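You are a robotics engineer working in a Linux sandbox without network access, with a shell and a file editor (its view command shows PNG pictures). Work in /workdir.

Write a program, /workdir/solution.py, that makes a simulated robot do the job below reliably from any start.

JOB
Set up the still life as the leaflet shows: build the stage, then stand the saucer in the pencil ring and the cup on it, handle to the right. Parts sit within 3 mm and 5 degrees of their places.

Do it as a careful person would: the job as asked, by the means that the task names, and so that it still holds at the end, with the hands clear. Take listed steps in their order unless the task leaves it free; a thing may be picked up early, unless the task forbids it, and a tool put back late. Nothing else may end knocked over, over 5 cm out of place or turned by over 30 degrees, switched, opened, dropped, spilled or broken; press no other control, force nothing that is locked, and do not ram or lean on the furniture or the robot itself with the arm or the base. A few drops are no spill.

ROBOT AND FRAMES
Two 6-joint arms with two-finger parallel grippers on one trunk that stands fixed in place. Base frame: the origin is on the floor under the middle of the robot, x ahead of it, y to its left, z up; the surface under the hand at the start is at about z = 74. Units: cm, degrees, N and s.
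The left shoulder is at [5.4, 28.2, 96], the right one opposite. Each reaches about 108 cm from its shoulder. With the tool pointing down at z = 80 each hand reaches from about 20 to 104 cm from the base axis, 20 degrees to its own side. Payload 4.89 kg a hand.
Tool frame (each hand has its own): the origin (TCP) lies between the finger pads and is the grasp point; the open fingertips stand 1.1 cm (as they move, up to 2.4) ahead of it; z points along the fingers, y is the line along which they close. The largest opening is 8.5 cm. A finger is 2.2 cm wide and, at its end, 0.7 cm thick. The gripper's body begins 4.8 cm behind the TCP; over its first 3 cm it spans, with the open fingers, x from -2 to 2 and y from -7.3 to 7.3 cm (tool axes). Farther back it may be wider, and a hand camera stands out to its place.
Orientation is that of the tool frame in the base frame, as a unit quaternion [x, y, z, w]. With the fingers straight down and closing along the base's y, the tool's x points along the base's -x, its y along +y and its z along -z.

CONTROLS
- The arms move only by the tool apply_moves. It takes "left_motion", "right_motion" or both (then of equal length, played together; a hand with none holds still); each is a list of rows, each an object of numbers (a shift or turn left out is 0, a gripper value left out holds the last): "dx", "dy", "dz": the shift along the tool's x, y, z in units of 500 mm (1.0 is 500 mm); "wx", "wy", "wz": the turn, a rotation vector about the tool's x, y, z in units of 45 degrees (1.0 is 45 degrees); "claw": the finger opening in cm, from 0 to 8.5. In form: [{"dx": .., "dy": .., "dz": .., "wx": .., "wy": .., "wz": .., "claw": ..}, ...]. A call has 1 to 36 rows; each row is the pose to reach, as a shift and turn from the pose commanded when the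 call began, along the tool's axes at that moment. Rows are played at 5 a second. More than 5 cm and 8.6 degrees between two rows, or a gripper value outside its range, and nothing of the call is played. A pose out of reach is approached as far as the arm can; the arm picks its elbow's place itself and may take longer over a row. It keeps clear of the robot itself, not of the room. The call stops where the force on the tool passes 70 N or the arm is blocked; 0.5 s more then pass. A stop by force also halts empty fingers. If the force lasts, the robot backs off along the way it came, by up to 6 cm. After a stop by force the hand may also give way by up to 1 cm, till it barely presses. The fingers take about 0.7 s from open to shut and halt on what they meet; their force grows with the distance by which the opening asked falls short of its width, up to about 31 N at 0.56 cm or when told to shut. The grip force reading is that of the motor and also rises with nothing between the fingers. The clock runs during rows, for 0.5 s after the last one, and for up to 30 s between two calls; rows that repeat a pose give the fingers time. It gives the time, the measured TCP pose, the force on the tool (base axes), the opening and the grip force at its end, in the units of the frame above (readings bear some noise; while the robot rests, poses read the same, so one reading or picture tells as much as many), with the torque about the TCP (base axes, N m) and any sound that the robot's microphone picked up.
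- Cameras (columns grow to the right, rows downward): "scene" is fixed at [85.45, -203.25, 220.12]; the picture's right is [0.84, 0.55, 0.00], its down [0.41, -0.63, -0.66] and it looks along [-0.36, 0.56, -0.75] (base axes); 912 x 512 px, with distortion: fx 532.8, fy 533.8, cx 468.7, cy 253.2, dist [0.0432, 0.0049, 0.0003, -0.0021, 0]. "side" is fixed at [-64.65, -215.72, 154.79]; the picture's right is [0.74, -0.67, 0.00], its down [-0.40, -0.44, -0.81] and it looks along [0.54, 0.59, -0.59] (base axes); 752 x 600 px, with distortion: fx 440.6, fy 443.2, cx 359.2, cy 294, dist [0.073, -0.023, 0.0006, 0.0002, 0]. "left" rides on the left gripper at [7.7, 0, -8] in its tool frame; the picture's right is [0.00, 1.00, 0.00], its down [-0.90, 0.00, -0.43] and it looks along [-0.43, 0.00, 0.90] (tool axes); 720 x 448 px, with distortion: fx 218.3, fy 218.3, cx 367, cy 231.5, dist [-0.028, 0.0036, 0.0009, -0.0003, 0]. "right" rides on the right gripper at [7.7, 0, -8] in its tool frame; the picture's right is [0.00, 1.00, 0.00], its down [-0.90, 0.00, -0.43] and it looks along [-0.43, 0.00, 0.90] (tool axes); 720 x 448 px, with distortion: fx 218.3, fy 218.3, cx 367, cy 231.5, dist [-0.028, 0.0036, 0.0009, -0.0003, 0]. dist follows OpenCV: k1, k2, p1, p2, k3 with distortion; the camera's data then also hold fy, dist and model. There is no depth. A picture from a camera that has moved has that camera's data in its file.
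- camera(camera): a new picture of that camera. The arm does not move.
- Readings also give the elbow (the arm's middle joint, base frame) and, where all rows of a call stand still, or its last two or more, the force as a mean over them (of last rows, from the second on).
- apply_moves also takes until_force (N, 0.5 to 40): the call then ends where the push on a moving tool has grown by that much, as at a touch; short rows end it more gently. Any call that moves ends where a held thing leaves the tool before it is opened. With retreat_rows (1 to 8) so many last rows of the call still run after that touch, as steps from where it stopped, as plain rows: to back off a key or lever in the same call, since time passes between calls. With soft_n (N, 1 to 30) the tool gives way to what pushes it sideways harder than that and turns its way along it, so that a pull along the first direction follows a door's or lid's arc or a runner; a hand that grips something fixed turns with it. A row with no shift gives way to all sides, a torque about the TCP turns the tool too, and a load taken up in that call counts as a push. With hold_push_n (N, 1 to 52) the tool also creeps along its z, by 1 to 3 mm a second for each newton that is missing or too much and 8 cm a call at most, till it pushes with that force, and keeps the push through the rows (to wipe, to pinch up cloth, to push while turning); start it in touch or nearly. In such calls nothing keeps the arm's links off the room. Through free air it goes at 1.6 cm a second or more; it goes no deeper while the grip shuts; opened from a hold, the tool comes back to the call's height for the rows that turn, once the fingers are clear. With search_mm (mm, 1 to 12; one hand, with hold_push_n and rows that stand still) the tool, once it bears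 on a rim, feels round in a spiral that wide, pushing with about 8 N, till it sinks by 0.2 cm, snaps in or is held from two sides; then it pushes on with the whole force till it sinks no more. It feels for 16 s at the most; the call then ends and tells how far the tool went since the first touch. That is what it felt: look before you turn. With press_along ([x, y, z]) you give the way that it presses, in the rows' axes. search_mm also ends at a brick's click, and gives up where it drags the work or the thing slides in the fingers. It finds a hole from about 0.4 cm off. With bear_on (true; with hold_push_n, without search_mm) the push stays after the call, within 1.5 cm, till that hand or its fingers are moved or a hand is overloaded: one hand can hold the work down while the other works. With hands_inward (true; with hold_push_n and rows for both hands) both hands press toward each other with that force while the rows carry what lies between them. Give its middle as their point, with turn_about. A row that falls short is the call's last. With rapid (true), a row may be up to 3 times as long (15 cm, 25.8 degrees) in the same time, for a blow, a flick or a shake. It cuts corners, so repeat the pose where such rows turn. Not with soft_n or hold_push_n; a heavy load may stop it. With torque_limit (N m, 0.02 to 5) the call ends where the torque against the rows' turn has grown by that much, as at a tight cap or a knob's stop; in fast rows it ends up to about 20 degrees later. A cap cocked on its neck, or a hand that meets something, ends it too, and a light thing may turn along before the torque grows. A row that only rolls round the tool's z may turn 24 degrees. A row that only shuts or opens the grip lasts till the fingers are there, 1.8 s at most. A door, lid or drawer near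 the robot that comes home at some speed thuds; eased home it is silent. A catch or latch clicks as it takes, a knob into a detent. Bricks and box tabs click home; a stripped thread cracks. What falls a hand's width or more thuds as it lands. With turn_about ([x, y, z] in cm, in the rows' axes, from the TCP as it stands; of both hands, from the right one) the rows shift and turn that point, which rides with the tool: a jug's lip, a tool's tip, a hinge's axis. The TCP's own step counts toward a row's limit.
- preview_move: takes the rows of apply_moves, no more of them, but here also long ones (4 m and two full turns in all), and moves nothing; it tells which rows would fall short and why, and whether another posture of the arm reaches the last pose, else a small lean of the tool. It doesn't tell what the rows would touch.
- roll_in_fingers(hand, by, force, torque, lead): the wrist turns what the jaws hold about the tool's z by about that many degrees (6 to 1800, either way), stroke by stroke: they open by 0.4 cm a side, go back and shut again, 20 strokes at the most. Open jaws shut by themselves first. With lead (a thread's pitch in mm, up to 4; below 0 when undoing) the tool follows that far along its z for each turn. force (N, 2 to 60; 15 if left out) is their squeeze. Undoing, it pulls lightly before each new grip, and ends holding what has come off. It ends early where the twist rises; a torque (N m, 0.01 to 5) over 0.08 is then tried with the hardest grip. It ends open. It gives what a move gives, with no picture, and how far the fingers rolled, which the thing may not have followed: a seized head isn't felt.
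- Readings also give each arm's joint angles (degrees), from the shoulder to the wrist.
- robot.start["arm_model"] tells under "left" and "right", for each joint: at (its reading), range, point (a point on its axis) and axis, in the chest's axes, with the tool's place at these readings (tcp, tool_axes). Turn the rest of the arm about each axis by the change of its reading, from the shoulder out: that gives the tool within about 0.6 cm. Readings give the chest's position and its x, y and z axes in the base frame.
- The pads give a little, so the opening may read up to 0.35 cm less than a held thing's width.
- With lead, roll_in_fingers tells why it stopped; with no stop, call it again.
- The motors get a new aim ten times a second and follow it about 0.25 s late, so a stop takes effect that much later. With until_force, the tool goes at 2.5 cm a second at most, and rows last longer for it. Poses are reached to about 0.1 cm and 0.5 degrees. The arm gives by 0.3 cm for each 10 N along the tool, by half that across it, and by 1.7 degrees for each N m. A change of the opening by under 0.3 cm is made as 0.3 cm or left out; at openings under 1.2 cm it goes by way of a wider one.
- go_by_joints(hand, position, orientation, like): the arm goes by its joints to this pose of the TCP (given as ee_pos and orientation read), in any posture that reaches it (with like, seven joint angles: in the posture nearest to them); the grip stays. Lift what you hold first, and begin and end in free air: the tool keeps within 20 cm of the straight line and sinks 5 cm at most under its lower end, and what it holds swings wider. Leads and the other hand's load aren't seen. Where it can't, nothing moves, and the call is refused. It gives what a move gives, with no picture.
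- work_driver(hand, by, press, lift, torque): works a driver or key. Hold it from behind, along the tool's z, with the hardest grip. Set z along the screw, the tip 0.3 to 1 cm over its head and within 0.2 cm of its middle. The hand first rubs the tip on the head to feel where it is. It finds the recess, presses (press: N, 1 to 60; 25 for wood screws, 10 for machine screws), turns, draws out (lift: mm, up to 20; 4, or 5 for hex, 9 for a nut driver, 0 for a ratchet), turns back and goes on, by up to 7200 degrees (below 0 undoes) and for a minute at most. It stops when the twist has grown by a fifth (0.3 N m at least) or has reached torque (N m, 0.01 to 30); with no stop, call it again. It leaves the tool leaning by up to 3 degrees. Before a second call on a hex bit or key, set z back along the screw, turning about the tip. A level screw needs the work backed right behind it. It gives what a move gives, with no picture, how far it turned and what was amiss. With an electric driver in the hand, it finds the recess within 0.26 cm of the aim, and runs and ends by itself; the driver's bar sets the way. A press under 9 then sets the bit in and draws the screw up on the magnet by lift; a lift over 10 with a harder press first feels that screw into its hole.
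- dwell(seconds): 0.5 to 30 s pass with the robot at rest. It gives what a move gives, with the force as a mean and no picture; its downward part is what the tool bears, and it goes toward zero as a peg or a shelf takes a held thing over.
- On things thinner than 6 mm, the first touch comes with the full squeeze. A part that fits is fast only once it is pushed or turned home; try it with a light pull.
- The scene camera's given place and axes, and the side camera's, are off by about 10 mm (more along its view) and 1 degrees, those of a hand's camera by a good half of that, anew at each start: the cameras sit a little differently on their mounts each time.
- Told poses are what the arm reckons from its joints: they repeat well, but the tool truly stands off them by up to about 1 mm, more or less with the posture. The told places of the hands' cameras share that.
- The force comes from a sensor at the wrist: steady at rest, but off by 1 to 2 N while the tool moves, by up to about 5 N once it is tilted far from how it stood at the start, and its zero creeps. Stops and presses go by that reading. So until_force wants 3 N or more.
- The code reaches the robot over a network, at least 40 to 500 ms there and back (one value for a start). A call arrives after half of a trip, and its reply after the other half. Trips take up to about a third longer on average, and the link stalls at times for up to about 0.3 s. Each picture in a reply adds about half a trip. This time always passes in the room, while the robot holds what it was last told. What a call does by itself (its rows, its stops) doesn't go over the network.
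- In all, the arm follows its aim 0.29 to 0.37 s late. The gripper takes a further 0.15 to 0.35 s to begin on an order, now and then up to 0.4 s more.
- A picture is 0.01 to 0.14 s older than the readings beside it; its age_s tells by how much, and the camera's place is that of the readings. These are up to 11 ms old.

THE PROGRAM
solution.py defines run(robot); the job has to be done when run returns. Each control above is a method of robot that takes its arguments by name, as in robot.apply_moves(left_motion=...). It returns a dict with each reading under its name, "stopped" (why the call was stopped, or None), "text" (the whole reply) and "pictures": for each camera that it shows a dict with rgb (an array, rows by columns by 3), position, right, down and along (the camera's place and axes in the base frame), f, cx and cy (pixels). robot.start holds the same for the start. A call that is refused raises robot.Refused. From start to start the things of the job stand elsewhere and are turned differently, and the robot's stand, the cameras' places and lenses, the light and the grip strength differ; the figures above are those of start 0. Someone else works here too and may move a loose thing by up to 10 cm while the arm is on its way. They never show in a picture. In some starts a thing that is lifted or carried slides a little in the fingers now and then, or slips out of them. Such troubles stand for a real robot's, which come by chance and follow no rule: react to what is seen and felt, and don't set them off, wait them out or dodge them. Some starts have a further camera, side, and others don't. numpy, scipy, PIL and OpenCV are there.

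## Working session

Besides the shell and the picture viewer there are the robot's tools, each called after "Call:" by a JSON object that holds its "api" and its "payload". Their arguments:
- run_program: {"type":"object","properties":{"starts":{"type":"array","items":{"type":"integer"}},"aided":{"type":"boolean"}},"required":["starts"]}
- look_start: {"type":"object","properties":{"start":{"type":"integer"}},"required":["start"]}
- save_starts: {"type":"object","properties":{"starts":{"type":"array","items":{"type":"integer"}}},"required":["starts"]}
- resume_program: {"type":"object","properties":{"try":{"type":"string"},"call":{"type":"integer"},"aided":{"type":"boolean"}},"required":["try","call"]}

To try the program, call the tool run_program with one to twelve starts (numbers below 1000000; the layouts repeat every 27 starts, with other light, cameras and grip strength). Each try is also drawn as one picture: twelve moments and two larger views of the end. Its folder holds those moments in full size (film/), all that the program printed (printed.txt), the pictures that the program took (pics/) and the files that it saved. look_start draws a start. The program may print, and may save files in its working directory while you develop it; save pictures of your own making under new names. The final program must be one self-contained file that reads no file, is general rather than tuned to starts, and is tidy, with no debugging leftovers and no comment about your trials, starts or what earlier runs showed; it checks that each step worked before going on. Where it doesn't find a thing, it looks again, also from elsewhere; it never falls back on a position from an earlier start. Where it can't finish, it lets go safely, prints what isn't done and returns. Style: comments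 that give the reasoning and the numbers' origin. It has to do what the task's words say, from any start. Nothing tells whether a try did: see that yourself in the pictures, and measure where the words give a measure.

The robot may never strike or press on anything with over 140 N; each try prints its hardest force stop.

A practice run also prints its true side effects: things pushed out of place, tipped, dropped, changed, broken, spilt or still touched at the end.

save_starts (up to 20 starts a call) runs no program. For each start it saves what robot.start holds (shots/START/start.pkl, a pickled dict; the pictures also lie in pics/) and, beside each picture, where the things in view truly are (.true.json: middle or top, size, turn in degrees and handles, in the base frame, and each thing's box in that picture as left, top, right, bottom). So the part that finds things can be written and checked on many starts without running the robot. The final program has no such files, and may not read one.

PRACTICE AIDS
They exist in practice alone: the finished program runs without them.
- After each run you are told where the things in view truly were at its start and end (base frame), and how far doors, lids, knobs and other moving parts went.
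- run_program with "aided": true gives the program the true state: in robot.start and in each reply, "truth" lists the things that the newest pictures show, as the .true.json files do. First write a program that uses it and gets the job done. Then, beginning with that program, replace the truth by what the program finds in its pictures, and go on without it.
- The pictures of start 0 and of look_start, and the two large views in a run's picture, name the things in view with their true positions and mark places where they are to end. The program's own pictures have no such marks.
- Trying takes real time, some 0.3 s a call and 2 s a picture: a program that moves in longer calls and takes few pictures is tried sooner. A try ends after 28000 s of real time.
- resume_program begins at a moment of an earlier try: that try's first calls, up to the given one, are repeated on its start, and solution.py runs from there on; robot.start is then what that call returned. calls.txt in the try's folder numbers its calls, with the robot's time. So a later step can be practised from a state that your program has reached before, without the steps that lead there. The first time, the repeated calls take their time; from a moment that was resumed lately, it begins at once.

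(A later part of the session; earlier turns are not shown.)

```bash
cd /workdir; wc -l src/*; cat src/a_shapes.py src/b_arms.py
```

```text
   527 src/a_shapes.py
   128 src/b_arms.py
   675 src/c_vision.py
   436 src/d_planning.py
   250 src/e_hands.py
   480 src/f_job.py
  2496 total
"""Set up the still life: build the stage, then stand the saucer and the cup on it.

The leaflet's steps are: 1 floor, 2 three posts, 3 orange back panel, 4 black side panel,
5 long cap rail, 6 short cap rail, 7 saucer in the ring, 8 cup with its handle to the right.

Every thing has a small model. It is found by its colour in the hand cameras' pictures and
then measured by fitting the model's edges; the cameras' mounts are calibrated on the stage
floor first. The floor is too wide for the jaws, so its first post serves as a handle to turn
it to face the robot, which makes the stage's right the robot's right. A carried part is
measured again over its place by both cameras, set in by feel and looked at afterwards.

Units are cm, degrees and N. A pose is a 4 x 4 matrix in the base frame.
"""
import itertools

import cv2
import numpy as np
from scipy.optimize import least_squares
from scipy.spatial.distance import cdist
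from scipy.spatial.transform import Rotation

# ------------------------------------------------------------------------------- geometry

X, Y, Z = np.eye(3)
ORIGIN = np.zeros(3)
RANDOM = np.random.default_rng(0)


def length(v):
    return np.linalg.norm(v, axis=-1)


def unit(v):
    v = np.asarray(v, float)
    return v / np.maximum(length(v), 1e-9)[..., None]


def frame(axes=None, at=ORIGIN):
    pose = np.eye(4)
    if axes is not None:
        pose[:3, :3] = axes
    pose[:3, 3] = at
    return pose


def shift(by):
    return frame(at=by)


def turn(rotvec, about=ORIGIN):
    """The motion that turns by a rotation vector, in degrees, about a point."""
    axes = rotations(np.array(rotvec, float))
    return frame(axes, about - axes @ about)


def inverse(pose):
    return frame(pose[:3, :3].T, -pose[:3, 3] @ pose[:3, :3])


def apply(pose, points):
    return np.asarray(points, float) @ pose[:3, :3].T + pose[:3, 3]


def place(pose):
    return pose[..., :3, 3]


def turn_between(a, b):
    """The rotation vector, in degrees and base axes, that turns pose a like pose b."""
    return Rotation.from_matrix(b[:3, :3] @ a[:3, :3].T).as_rotvec(degrees=True)


def swing(a, b):
    """The shortest rotation vector, in degrees, that takes direction a to direction b."""
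    normal = np.cross(a, b)
    return unit(normal) * np.degrees(np.arctan2(length(normal), np.sum(a * b, -1)))[..., None]


def yaw_of(pose):
    return np.degrees(np.arctan2(pose[1, 0], pose[0, 0]))


def tilt_of(pose):
    return length(swing(pose[:3, 2], Z))


def level(at, yaw):
    return shift(at) @ turn(Z * yaw)


def wrap(angle, period=360.0):
    return (angle + period / 2) % period - period / 2


def ring(count):
    """Level unit vectors all round."""
    angle = (np.arange(count) + 0.5) * 2 * np.pi / count
    return np.stack([np.cos(angle), np.sin(angle), 0 * angle], 1)


def spread(points, count):
    """So many of the points, each as far as possible from those before it."""
    chosen = [points[length(points - points.mean(0)).argmax()]]
    gap = np.full(len(points), np.inf)
    while len(chosen) < min(count, len(points)):
        gap = np.minimum(gap, length(points - chosen[-1]))
        chosen.append(points[gap.argmax()])
    return np.array(chosen)


def frames(axes, at):
    """Many poses at once."""
    poses = np.tile(np.eye(4), (len(at), 1, 1))
    poses[:, :3, :3], poses[:, :3, 3] = axes, at
    return poses


def rotations(rotvecs):
    return Rotation.from_rotvec(rotvecs, degrees=True).as_matrix()


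def carried(poses, points):
    """Points of a frame at each of that frame's poses."""
    return points @ poses[:, :3, :3].transpose(0, 2, 1) + place(poses)[:, None]


class Solids:
    """A set of boxes, each a pose and three half sizes, for clearances and lines of sight."""

    def __init__(self, boxes):
        # A box far under the room's floor keeps the arrays from being empty.
        boxes = list(boxes) or [(shift(-500 * Z), np.ones(3))]
        self.axes = np.hstack([pose[:3, :3] for pose, _ in boxes]).astype(np.float32)
        self.offset = np.array([place(pose) @ pose[:3, :3] for pose, _ in boxes], np.float32)
        self.half = np.array([half for _, half in boxes], np.float32)

    def local(self, points):
        points = np.asarray(points, np.float32)
        return (points @ self.axes).reshape(len(points), len(self.half), 3) - self.offset

    def distance(self, points):
        """From each point to the nearest box; below zero inside one."""
        flat = np.reshape(points, (-1, 3))
        out = np.empty(len(flat))
        for i in range(0, len(flat), 4000):
            x, y, z = np.moveaxis(np.abs(self.local(flat[i:i + 4000])) - self.half, -1, 0)
            outside = np.sqrt(sum(np.maximum(d, 0) ** 2 for d in (x, y, z)))
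            out[i:i + 4000] = (outside + np.minimum(np.maximum(np.maximum(x, y), z), 0)).min(1)
        return out.reshape(np.shape(points)[:-1])

    def hide(self, eye, points):
        """Which of the points have a box between them and the eye."""
        start = self.local(points)
        way = self.local([eye]) - start
        way[np.abs(way) < 1e-6] = 1e-6
        a, b = (-self.half - start) / way, (self.half - start) / way
        enter, leave = np.minimum(a, b).max(2), np.maximum(a, b).min(2)
        return ((enter < leave) & (leave > 0) & (enter < 1)).any(1)


# ----------------------------------------------------------------------- the things' models
# All sizes are the parts' own, measured in calibrated close views.

SPAN_X, SPAN_Y = 9.8, 7.8           # from the floor's middle to its sockets
POST_HEIGHT, TENON, PEG = 15.0, 1.6, 1.8
PANEL_HEIGHT, RAIL_HEIGHT = 14.8, 1.4
FLOOR_HEIGHT, BOARD_HEIGHT = 2.0, 1.2
PENCIL_RING = np.array([0.5, -1.25, 0.02])
SAUCER_WELL = 0.4                   # height of the saucer's well over its foot
BENCH_Z = 74.0                      # as the job states it; the calibration refines it


class Shape:
    """Boxes that fill a thing, and points on the edges that a camera sees of it.

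    An edge point has a direction, the normals of the two faces that meet there and, for a
    mark on a face, the side that is darker. A point on a tube has a radius instead: its two
    outlines depend on the eye, as do those of a wall that is turned about z.
    """

    def __init__(self, colour, width=0.0, opening=0.0, approach=0.0, depth=0.0):
        self.colour = colour
        self.trust = 0.7            # how surely it shows that colour
        self.width = width          # between the fingers
        self.opening = opening      # of the fingers as they come and go
        self.approach = approach    # their straight way onto the thing
        self.depth = depth          # the thing's straight way down into its place
        self.grasps = []            # tool pose at the pick, tool pose once it is held, cost
        self.entries = []           # a point that enters a mouth, and that mouth once it is home
        self.feel = np.vstack([ORIGIN, 0.14 * ring(5), 0.28 * ring(8)])    # where to try for it
        self.tap = 0.35             # how deep into the mouth such a try goes
        self.bias = ORIGIN          # how far it is held to one side on its last way down
        self.boxes = []
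        self.edges = np.zeros((0, 5, 3))
        self.tubes = np.zeros((0, 10))
        self.wall = np.zeros((0, 2))
        self.hull = np.zeros((0, 3))
        self.patches = {}           # points that show a colour, where the hull will not do
        self.rests = [np.eye(4)]    # the ways in which it can lie on a level top
        self.stands = [np.eye(4)]   # those in which it may be set aside, the best first
        self.twins = [np.eye(4)]    # turns that leave it the same
        self.doubles = [np.eye(4)]  # turns that leave it nearly the same

    @property
    def middle(self):
        return (self.hull.min(0) + self.hull.max(0)) / 2

    @property
    def is_panel(self):
        return np.ptp(self.hull[:, 1]) < 1

    def half_turns(self, *axes):
        return [np.eye(4)] + [turn(180 * axis, self.middle) for axis in axes]

    def line(self, a, b, face, other=None, dark=ORIGIN, step=0.6):
        a, b = np.array(a, float), np.array(b, float)
        count = max(2, int(round(length(b - a) / step)))
        rest = [unit(b - a), face, face if other is None else other, dark]
        rows = [[a + (b - a) * (k + 1) / (count + 1)] + rest for k in range(count)]
        self.edges = np.concatenate([self.edges, rows])

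    def block(self, low, high, edges=True, step=0.6):
        low, high = np.array(low, float), np.array(high, float)
        middle, half = (low + high) / 2, (high - low) / 2
        self.boxes.append((shift(middle), half))
        for along, u, v in ((X, Y, Z), (Y, Z, X), (Z, X, Y)):
            for su, sv in itertools.product((-1, 1), repeat=2):
                centre, reach = middle + (su * u + sv * v) * half, along * half
                count = 2 + int(length(reach) / 0.8)
                self.hull = np.vstack([self.hull, np.linspace(centre - reach, centre + reach, count)])
                if edges:
                    self.line(centre - reach, centre + reach, su * u, sv * v,
                              step=min(step, max(0.3, length(reach) / 4)))

    def oblong(self, x0, x1, y0, y1, dark_inside, step):
        """A rectangular mark on the face z = 0."""
        corners = np.array([[x0, y0, 0], [x1, y0, 0], [x1, y1, 0], [x0, y1, 0]])
        for a, b in zip(corners, np.roll(corners, -1, 0)):
            inward = np.cross(Z, unit(b - a))
            self.line(a, b, Z, dark=inward if dark_inside else -inward, step=step)

    def hole(self, centre, radius, face):
        rows = [[centre + radius * out, np.cross(Z, out), face, face, -out] for out in ring(10)]
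        self.edges = np.concatenate([self.edges, rows])

    def tube(self, points, radius, root=ORIGIN):
        """A round rod. A rim has no outline toward its root, the wall that it tops."""
        points = np.array(points, float)
        rows = np.c_[points, unit(np.gradient(points, axis=0, edge_order=2)),
                     np.broadcast_to(root, points.shape), np.full(len(points), radius)]
        self.tubes = np.vstack([self.tubes, rows])

    def drum(self, radius, z0, z1):
        """An upright cylinder, filled by four boxes that make an octagon."""
        half = np.array([0.95 * radius, 0.39 * radius, (z1 - z0) / 2])
        self.boxes += [(level(Z * (z0 + z1) / 2, yaw), half) for yaw in (0, 45, 90, 135)]
        self.hull = np.vstack([self.hull] + [radius * ring(20) + z * Z for z in (z0, z1)])

    def grasp(self, at, pad, azimuth, tilt, cost, roll=0.0, skew=0.0, side=ORIGIN):
        """A way to hold the thing, with a point of it `pad` cm up from the fingertips.

        The tool is tilted about the line along which the fingers close, and rolled across it.
        A skew leans the fingers against the faces that they close on, to reach farther.
        It comes from above, unless `side` turns it about that point.
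        """
        base, turned = shift(at) @ turn(side), turn(azimuth * Z) @ turn(roll * X)
        tool = turn(tilt * Y) @ DOWN @ shift((pad - fingertip(self.width)) * Z)
        lift = self.opening / 2 * abs(np.sin(np.radians(skew)))
        self.grasps.append((base @ shift(lift * Z) @ turned @ turn(skew * X) @ tool,
                            base @ turned @ tool, cost + (tilt / 30) ** 2 + abs(skew)))

    def square_grasps(self):
        """The tool poses and costs of the grasps that have no skew."""
        picks, held, cost = map(np.array, zip(*self.grasps))
        square = np.isclose(picks, held).all((1, 2))
        return held[square], cost[square]

    def fills(self, gap):
        """Whether fingers that have shut to this gap have the thing between them."""
        return self.width / 3 < gap < self.width + max(0.9, 0.6 * (self.opening - self.width))

    def drop_seams(self):
        """Forget the edges at which two of the boxes join flush."""
        point, _, face, other, _ = np.moveaxis(self.edges, 1, 0)
        solids, across = Solids(self.boxes), 0.05 * (face - other)
        covered = np.minimum(solids.distance(point + across), solids.distance(point - across))
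        self.edges = self.edges[covered > -0.01]

    def outline(self, eye):
        """The edges that face an eye: point, direction, side, kind (all in the thing's frame).

        The side points out of the thing at an OUTLINE and to the darker side at a MARK.
        """
        point, along, face, other, dark = np.moveaxis(self.edges, 1, 0)
        sight = unit(eye - point)
        a, b = (face * sight).sum(1), (other * sight).sum(1)
        is_mark = dark.any(1)
        kind = np.where(is_mark, MARK, np.where((a > 0) & (b > 0), CREASE, OUTLINE))
        side = np.where(is_mark[:, None], dark, face + other)
        seen = np.where(is_mark, a > 0.2, (a > 0) | (b > 0))
        parts = [(point[seen], along[seen], side[seen], kind[seen])]
        centre, along, root, radius = np.split(self.tubes, [3, 6, 9], 1)
        across = np.cross(along, unit(eye - centre))
        for sign in (-1, 1):
            side = sign * unit(across)
            seen = (length(across) > 0.3) & ((side * root).sum(1) < 0.3)
            parts.append(((centre + radius * side)[seen], along[seen], side[seen],
                          np.full(seen.sum(), OUTLINE)))
        if len(self.wall):
            parts += self.wall_outline(eye)
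        return [np.concatenate(column) for column in zip(*parts)]

    def wall_outline(self, eye):
        """Where the line of sight grazes the turned wall, on either side."""
        r, z = self.wall.T
        slope = np.gradient(r, z)
        cosine = (r + slope * (eye[2] - z)) / max(length(eye[:2]), 1e-6)
        seen = np.abs(cosine) < 0.95
        r, z, slope = r[seen, None], z[seen, None], slope[seen, None]
        parts = []
        for sign in (-1, 1):
            angle = np.arctan2(eye[1], eye[0]) + sign * np.arccos(cosine[seen])
            out = np.stack([np.cos(angle), np.sin(angle), 0 * angle], 1)
            point, normal = r * out + z * Z, unit(out - slope * Z)
            parts.append((point, unit(np.cross(normal, eye - point)), normal,
                          np.full(len(point), OUTLINE)))
        return parts


MARK, OUTLINE, CREASE = range(3)
# Back left (where both walls meet), back right, front left; x is the stage's right, y its back.
SOCKETS = np.array([[-SPAN_X, SPAN_Y, 0], [SPAN_X, SPAN_Y, 0], [-SPAN_X, -SPAN_Y, 0]])


def board_shape():
    """The work board, from the middle of its top, with the posts' rack and the two stands."""
    shape = Shape("grey")
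    shape.block([-43, -16, -BOARD_HEIGHT], [43, 16, 0], step=1.5)
    shape.edges = shape.edges[shape.edges[:, 0, 2] == 0]
    shape.block([-41.5, 7.9, 0], [-22.5, 12.1, 2.1], edges=False)
    shape.block([27.5, 11.3, 0], [34.5, 14.7, 2.2], edges=False)
< truncated lines 350-373 >
...atches["brown"] = np.linspace(corners[:-1], corners[1:], 9).reshape(-1, 3)
    shape.patches["white"] = PENCIL_RING + np.clip(2 * ring(24), -1, 1) * [8.3, 7.3, 0]
    shape.doubles = shape.half_turns(Z)
    return shape


def post_shape():
    """A post, from its lower shoulder, with a groove 0.5 wide in each face."""
    shape = Shape("pine", width=2.4, opening=4.0, approach=7.0, depth=TENON)
    shape.block([-1.2, -1.2, 0], [1.2, 1.2, POST_HEIGHT], step=0.7)
    shape.block([-0.68, -0.68, -TENON], [0.68, 0.68, 0])
    shape.drop_seams()
    for face, sign in itertools.product((X, Y, -X, -Y), (-1, 1)):
        across = sign * np.cross(Z, face)
        lip = 1.2 * face + 0.25 * across
        shape.line(lip, lip + POST_HEIGHT * Z, face, dark=-across, step=0.9)
    shape.block([-0.26, -0.26, POST_HEIGHT], [0.26, 0.26, POST_HEIGHT + PEG], edges=False)
    shape.tube(np.outer(POST_HEIGHT + np.linspace(0.5, 1.5, 5), Z), 0.375)
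    shape.stands = [turn(90 * X)]
    shape.rests += shape.stands
    shape.twins = [turn(yaw * Z) for yaw in (0, 90, 180, 270)]
    shape.doubles = shape.half_turns(X)
    shape.entries = [(-TENON * Z, ORIGIN)]
    for azimuth, tilt in itertools.product(range(0, 360, 90), range(-75, 76, 15)):
        shape.grasp(12.7 * Z, 1.8, azimuth, tilt, 0)
        shape.grasp(11.5 * Z, 0.5, azimuth, tilt, 3)    # the tips stay off the ground if it lies
    return shape


def panel_shape(width, colour):
    """A panel, from the middle of its lower edge."""
    shape = Shape(colour, width=0.4, opening=2.4, approach=4.5, depth=POST_HEIGHT)
    shape.block([-width / 2, -0.2, 0], [width / 2, 0.2, PANEL_HEIGHT])
    shape.rests = [turn(tilt * X) for tilt in (90, 35)]     # lying, or leaning on something
    shape.stands = shape.rests[:1]
    shape.twins = shape.half_turns(X, Y, Z)
    # A groove leaves 1 mm beyond the panel's end and 0.5 mm to either side of it.
    shape.entries = [(end * width / 2, end * (width / 2 - 0.12) + POST_HEIGHT * Z) for end in (X, -X)]
    shape.feel = np.outer([0, 0.06, -0.06, 0.12, -0.12, 0.18, -0.18, 0.03, -0.03], Y)
    shape.tap = 0.6     # it gives in the fingers before a miss is felt
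    for azimuth, tilt, skew in itertools.product((0, 180), range(-45, 46, 5), range(-16, 17, 2)):
        shape.grasp((PANEL_HEIGHT - 1.5) * Z, 0.8 if skew else 1.6, azimuth, tilt, 0, skew=skew)
    # One that has fallen is taken by whichever edge is free.
    shape.doubles = [np.eye(4), turn(90 * Y, shape.middle)]
    for angle, along, azimuth, tilt, skew in itertools.product(
            range(0, 360, 90), (-5, -2.5, 0, 2.5, 5), (0, 180), range(-44, 45, 22), range(-33, 34, 11)):
        height = (width if angle % 180 else PANEL_HEIGHT) / 2 - 1.5
        at = shape.middle + apply(turn(angle * Y), [along, 0, height])
        shape.grasp(at, 0.8 if skew else 1.6, azimuth, tilt, 3 + abs(along), skew=skew, side=angle * Y)
    return shape


def rail_shape(span, lap_below):
    """A cap rail, from the middle of its underside; its half lap is at the -x end."""
    shape = Shape("brown", width=2.4, opening=3.5, approach=3.0, depth=PEG)
    z0, z1 = (0, RAIL_HEIGHT / 2) if lap_below else (RAIL_HEIGHT / 2, RAIL_HEIGHT)
    shape.block([1.2 - span, -1.2, 0], [span + 1.2, 1.2, RAIL_HEIGHT])
    shape.block([-1.2 - span, -1.2, z0], [1.2 - span, 1.2, z1])
    shape.drop_seams()
    for x, low, high in ((span, 0, RAIL_HEIGHT), (-span, z0, z1)):
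        shape.hole(x * X + high * Z, 0.45, Z)
        shape.hole(x * X + low * Z, 0.45, -Z)
    shape.rests = [turn(roll * X) for roll in (0, 35, 90)]   # flat, on the board's edge, on its side
    shape.stands = [turn(roll * X) for roll in (0, 90, -90, 180)]
    shape.doubles = shape.half_turns(X, Y, Z)
    shape.entries = [(x * X + z * Z, x * X + PEG * Z) for x, z in ((span, 0), (-span, z0))]
    # The holes have 0.75 mm of play each, enough for one lap's shoulder to land on the other lap.
    shape.bias = ORIGIN if lap_below else 0.15 * (X - Y)
    for part, azimuth, tilt, skew in itertools.product(
            np.linspace(-0.8, 0.8, 9), (0, 180), range(-45, 46, 15), range(-15, 16, 5)):
        # The lower corner of a tilted fingertip, too, stays 0.25 over the underside.
        height = 0.25 + 1.1 * abs(np.sin(np.radians(tilt)))
        shape.grasp([part * span, 0, height], 0, azimuth, tilt, 12 * part ** 2, skew=skew)
        # One that has fallen on its side or its back is taken near an end, to be passed on.
        for roll, y, z in ((90, 1.2 - height, 0.7), (-90, height - 1.2, 0.7), (180, 0, 1.4 - height)):
            if abs(part) > 0.5 and abs(tilt) <= 30:
                shape.grasp([part * span, y, z], 0, azimuth, tilt, 8, skew=skew, side=roll * X)
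    return shape


def saucer_shape():
    """The saucer, from the middle of its foot."""
    shape = Shape("white", width=0.3, opening=1.4, approach=3.0)
    shape.drum(3.0, 0, 1.0)
    shape.drum(5.8, 1.4, 1.8)
    shape.tube(5.83 * ring(72) + 1.92 * Z, 0.13, root=-unit(ring(72) + 0.6 * Z))
    shape.twins = [turn(yaw * Z) for yaw in range(0, 360, 15)]
    # It is wider than the jaws, so they take its rim. They come 8 degrees steeper than its wall,
    # which keeps the hand off the bench.
    for azimuth, sign in itertools.product(range(0, 360, 15), (1, -1)):
        rim = apply(turn(azimuth * Z), [0, -4.9 * sign, 1.3])
        shape.grasp(rim, 0, azimuth, 0, 0, roll=61 * sign, skew=-8 * sign)
        shape.grasp(rim, 0, azimuth, 0, 10, roll=61 * sign)
    return shape


CUP_WALL = np.array([[1.55, 0], [1.58, 0.6], [2.1, 1.05], [2.6, 1.7], [2.9, 2.7], [3.03, 4.0],
                     [3.06, 5.2]])
CUP_HANDLE = np.array([[3.4, 0, 4.45], [3.8, 0, 4.55], [4.2, 0, 4.55], [4.6, 0, 4.42],
                       [4.92, 0, 4.15], [5.1, 0, 3.78], [5.12, 0, 3.38], [4.95, 0, 3.0],
                       [4.65, 0, 2.7], [4.27, 0, 2.48], [3.87, 0, 2.32], [3.45, 0, 2.17]])


def cup_shape():
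    """The cup, from the middle of its foot; the handle points along x."""
    shape = Shape("stone", width=6.1, opening=7.8, approach=5.0, depth=1.0)
    shape.trust = 0.3   # its glaze takes on the colour of what it stands on
    shape.drum(1.4, 0.1, 1.4)
    shape.drum(2.2, 1.4, 2.4)
    shape.drum(2.7, 2.4, 4.9)
    shape.block([3.0, -0.15, 2.2], [5.2, 0.15, 4.6], edges=False)
    heights = np.arange(1.1, 4.8, 0.3)
    shape.wall = np.c_[np.interp(heights, CUP_WALL[:, 1], CUP_WALL[:, 0]), heights]
    shape.tube(2.94 * ring(48) + 5.1 * Z, 0.15, root=-Z)
    shape.tube(1.45 * ring(20) + 0.12 * Z, 0.12, root=unit(Z - ring(20)))
    shape.tube(CUP_HANDLE, 0.29)
    shape.hull = np.vstack([r * ring(16) + z * Z for r, z in CUP_WALL[[0, 3, 4, 6]]] + [CUP_HANDLE])
    # On its side it rolls until the handle touches the ground.
    shape.rests += [turn(tilt * X) @ turn(roll * Z) for tilt in (60, 82) for roll in (-30, 210)]
    shape.doubles = [turn(yaw * Z) for yaw in range(0, 360, 8)]
    for azimuth, tilt in itertools.product(range(0, 360, 10), range(-75, 76, 15)):
        if abs(wrap(azimuth, 180)) <= 50:   # the fingers stay off the handle
            shape.grasp(4.0 * Z, 1.4, azimuth, tilt, (wrap(azimuth, 180) / 50) ** 2)
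    return shape


class Thing:
    """A thing of the job. Its pose is None for as long as it has not been found."""

    def __init__(self, name, shape):
        self.name, self.shape, self.pose = name, shape, None

    @property
    def at(self):
        return place(self.pose)

    @property
    def middle(self):
        return apply(self.pose, self.shape.middle)

    @property
    def hull(self):
        return apply(self.pose, self.shape.hull)

    @property
    def is_tall(self):
        """Whether it stands on end, which it does only where something holds it."""
        return np.ptp(self.hull[:, 2]) > 14

    def boxes(self):
        if self.pose is None:
            return []
        return [(self.pose @ local, half) for local, half in self.shape.boxes]


def solids_of(things):
    return Solids(box for thing in things for box in thing.boxes())


class Trouble(Exception):
    """A step did not work out; it may be tried again from a new look."""


# ----------------------------------------------------------------------------------- arms
# Link lengths and joint ranges are those of robot.start["arm_model"].

UPPER_ARM, FOREARM, WRIST_OFFSET, WRIST_LINK, HAND_LENGTH = 42.5, 39.2, 13.4, 10.0, 24.2
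MOST_STRETCH = UPPER_ARM + FOREARM - 0.9    # leaves the elbow bent by 17 degrees
DOWN = frame(np.diag([-1.0, 1.0, -1.0]))
OPEN = 8.5


def fingertip(gap):
    """How far the fingertips stand ahead of the TCP: 1.1 when open, 2.4 when nearly shut."""
    return np.sqrt(5.7 ** 2 - (gap / 2 - 0.5) ** 2) - 3.25


def hand_spheres(gap):
    """Spheres (x, y, z, radius) in the tool frame that cover the gripper and its camera."""
    y, tip = gap / 2, fingertip(gap)
    finger = [(x, y + 0.37, tip - back, 0.37) for x in (-0.8, 0, 0.8) for back in (0.3, 1.0)]
    finger += [(x, y + 0.6, tip - back, 0.6) for x in (-0.6, 0.6) for back in (1.7, 2.5, 3.3)]
    finger += [(x, y + 1.2, tip - 4.4, 1.0) for x in (-1.0, 1.0)]
    for part in np.linspace(0, 1, 4):
        outer = (1 - part) * np.array([y + 2.2, tip - 5.1]) + part * np.array([5.8, -7.8])
        finger += [(x, *outer, 1.0) for x in (-0.5, 0.5)]
    finger += [(1.0, y / 2 + 1.3, -5.2, 1.2), (-1.0, y / 2 + 1.3, -5.2, 1.2), (0, 4.6, -8.6, 1.7)]
    finger = np.array(finger)
    body = [(0, 0, -6.9, 2.1), (0, 0, -9.8, 4.0), (0, 0, -13, 4.2), (0, 0, -17, 4.4),
            (0, 0, -21, 4.6), (0, 0, -25.5, 4.8), (5, 0, -11.5, 1.8), (8.3, 0, -9.3, 2.8)]
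    return np.vstack([finger, finger * [1, -1, 1, 1], body])


def tool_pose(at, yaw=0.0, lean=(0.0, 0.0)):
    """The tool pointing down, turned by yaw, its tip then swung toward base x and y by lean."""
    return shift(at) @ turn([lean[1], -lean[0], 0]) @ turn(Z * yaw) @ DOWN


class Arm:
    """One arm: its kinematics, its latest readings and what it holds."""

    def __init__(self, name, start):
        self.name = name
        self.side = 1 if name == "left" else -1
        self.base = np.add(start["chest position"], start["arm_model"][name]["point"][0])
        self.load = None        # the thing in the fingers
        self.hold = None        # its pose in the tool frame
        self.read(start)
        self.lens = Lens(start["pictures"][name])
        self.camera = inverse(self.pose) @ told_pose(start["pictures"][name])
        self.mount = np.eye(4)  # from the camera's told pose to its true one
        self.grey = None        # the work board's colour as this camera shows it

    def read(self, reply):
        axes = Rotation.from_quat(reply[self.name + "_orientation"]).as_matrix()
        self.pose = frame(axes, reply[self.name + "_ee_pos"])
        self.gap = float(np.clip(reply[self.name + "_finger_gap"], 0, OPEN))
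        self.force = np.array(reply[self.name + "_wrist_force"])
        self.torque = np.array(reply[self.name + "_ft_torque"])
        if self.load:
            self.load.pose = self.pose @ self.hold

    def posture(self, poses):
        """The joints for tool poses, with the elbow up and the wrist as it starts."""
        x, z = poses[:, :3, 0], poses[:, :3, 2]
        hand = place(poses) - HAND_LENGTH * z - self.base
        sideways = np.arcsin(np.minimum(1, WRIST_OFFSET / length(hand[:, :2])))
        heading = np.arctan2(hand[:, 1], hand[:, 0]) + self.side * sideways
        ahead = np.stack([np.cos(heading), np.sin(heading), 0 * heading], 1)
        left = np.cross(Z, ahead)
        link = unit(np.cross(z, left))
        wrist = hand - WRIST_LINK * link
        out, up = (wrist * ahead).sum(1), wrist[:, 2]
        stretch = np.hypot(out, up)
        bend = np.arccos(np.clip((stretch ** 2 - UPPER_ARM ** 2 - FOREARM ** 2)
                                 / (2 * UPPER_ARM * FOREARM), -1, 1))
        lift = np.arctan2(out, up) - np.arctan2(FOREARM * np.sin(bend),
                                                UPPER_ARM + FOREARM * np.cos(bend))
        elbow = UPPER_ARM * (np.sin(lift)[:, None] * ahead + np.cos(lift)[:, None] * Z)
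        return dict(
            stretch=stretch, outward=self.side * left,
            hand=hand + self.base, wrist=wrist + self.base, elbow=elbow + self.base,
            pitch=np.degrees(lift + bend + np.arctan2(link[:, 2], (link * ahead).sum(1))),
            slant=np.degrees(np.arcsin(np.clip((z * left).sum(1), -1, 1))),
            roll=self.side * np.degrees(np.arctan2((np.cross(link, x) * z).sum(1),
                                                   -(link * x).sum(1))))

    def reaches(self, poses, slack=0.0):
        """Which poses lie well inside the joints' ranges and away from the wrist's lock."""
        q = self.posture(np.reshape(poses, (-1, 4, 4)))
        return ((q["stretch"] < MOST_STRETCH + 0.5 * slack) & (q["stretch"] > 22)
                & (np.abs(q["roll"]) < 166 + 6 * slack) & (np.abs(q["slant"]) < 62 + 6 * slack)
                & (q["pitch"] > -50) & (q["pitch"] < 255))

    def spheres(self, poses, gap):
        """Centres (pose, sphere, xyz) and radii that cover the whole arm; the camera is last."""
        poses = np.reshape(poses, (-1, 4, 4))
        q = self.posture(poses)
        knuckle = q["wrist"] + WRIST_OFFSET * q["outward"]
        inward = -13.8 * q["outward"]   # the upper arm runs inside the forearm
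        links = [(q["hand"], q["wrist"], (0.4, 0.75, 1.1), 4.7),
                 (q["wrist"], knuckle, (0.35, 0.7, 1.03), 4.7),
                 (knuckle, q["elbow"], np.linspace(0.14, 1, 7), 4.8),
                 (q["elbow"], q["elbow"] + inward, (0.1, 0.55), 6.5),
                 (q["elbow"] + inward, self.base + inward, (0, 0.2, 0.4), 6.5)]
        centres = [a + part * (b - a) for a, b, parts, _ in links for part in parts]
        radii = [radius for _, _, parts, radius in links for _ in parts]
        hand = hand_spheres(gap)
        return (np.concatenate([np.stack(centres, 1), carried(poses, hand[:, :3])], 1),
                np.r_[radii, hand[:, 3]])

    def line(self, a, b, step=3.0):
        """Poses from a to b, rolling the way round that the last joint allows."""
        sway = swing(a[:3, 2], b[:3, 2])
        twist = turn_between(turn(sway) @ a, b) @ b[:3, 2]
        for roll in (twist, twist - np.copysign(360, twist)):
            count = int(max(1, np.ceil(length(place(b) - place(a)) / step),
                            np.ceil(np.hypot(length(sway), roll) / min(7.5, 3 * step))))
            part = np.linspace(0, 1, count + 1)[:, None]
            poses = frames(rotations(part * sway) @ a[:3, :3] @ rotations(part * roll * Z),
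                           place(a) + part * (place(b) - place(a)))
            if np.abs(np.diff(self.posture(poses)["roll"])).max() < 180:
                break
        return poses[1:]


def told_pose(picture):
    axes = np.column_stack([picture["right"], picture["down"], picture["along"]])
    return frame(Rotation.from_matrix(axes).as_matrix(), picture["position"])
```

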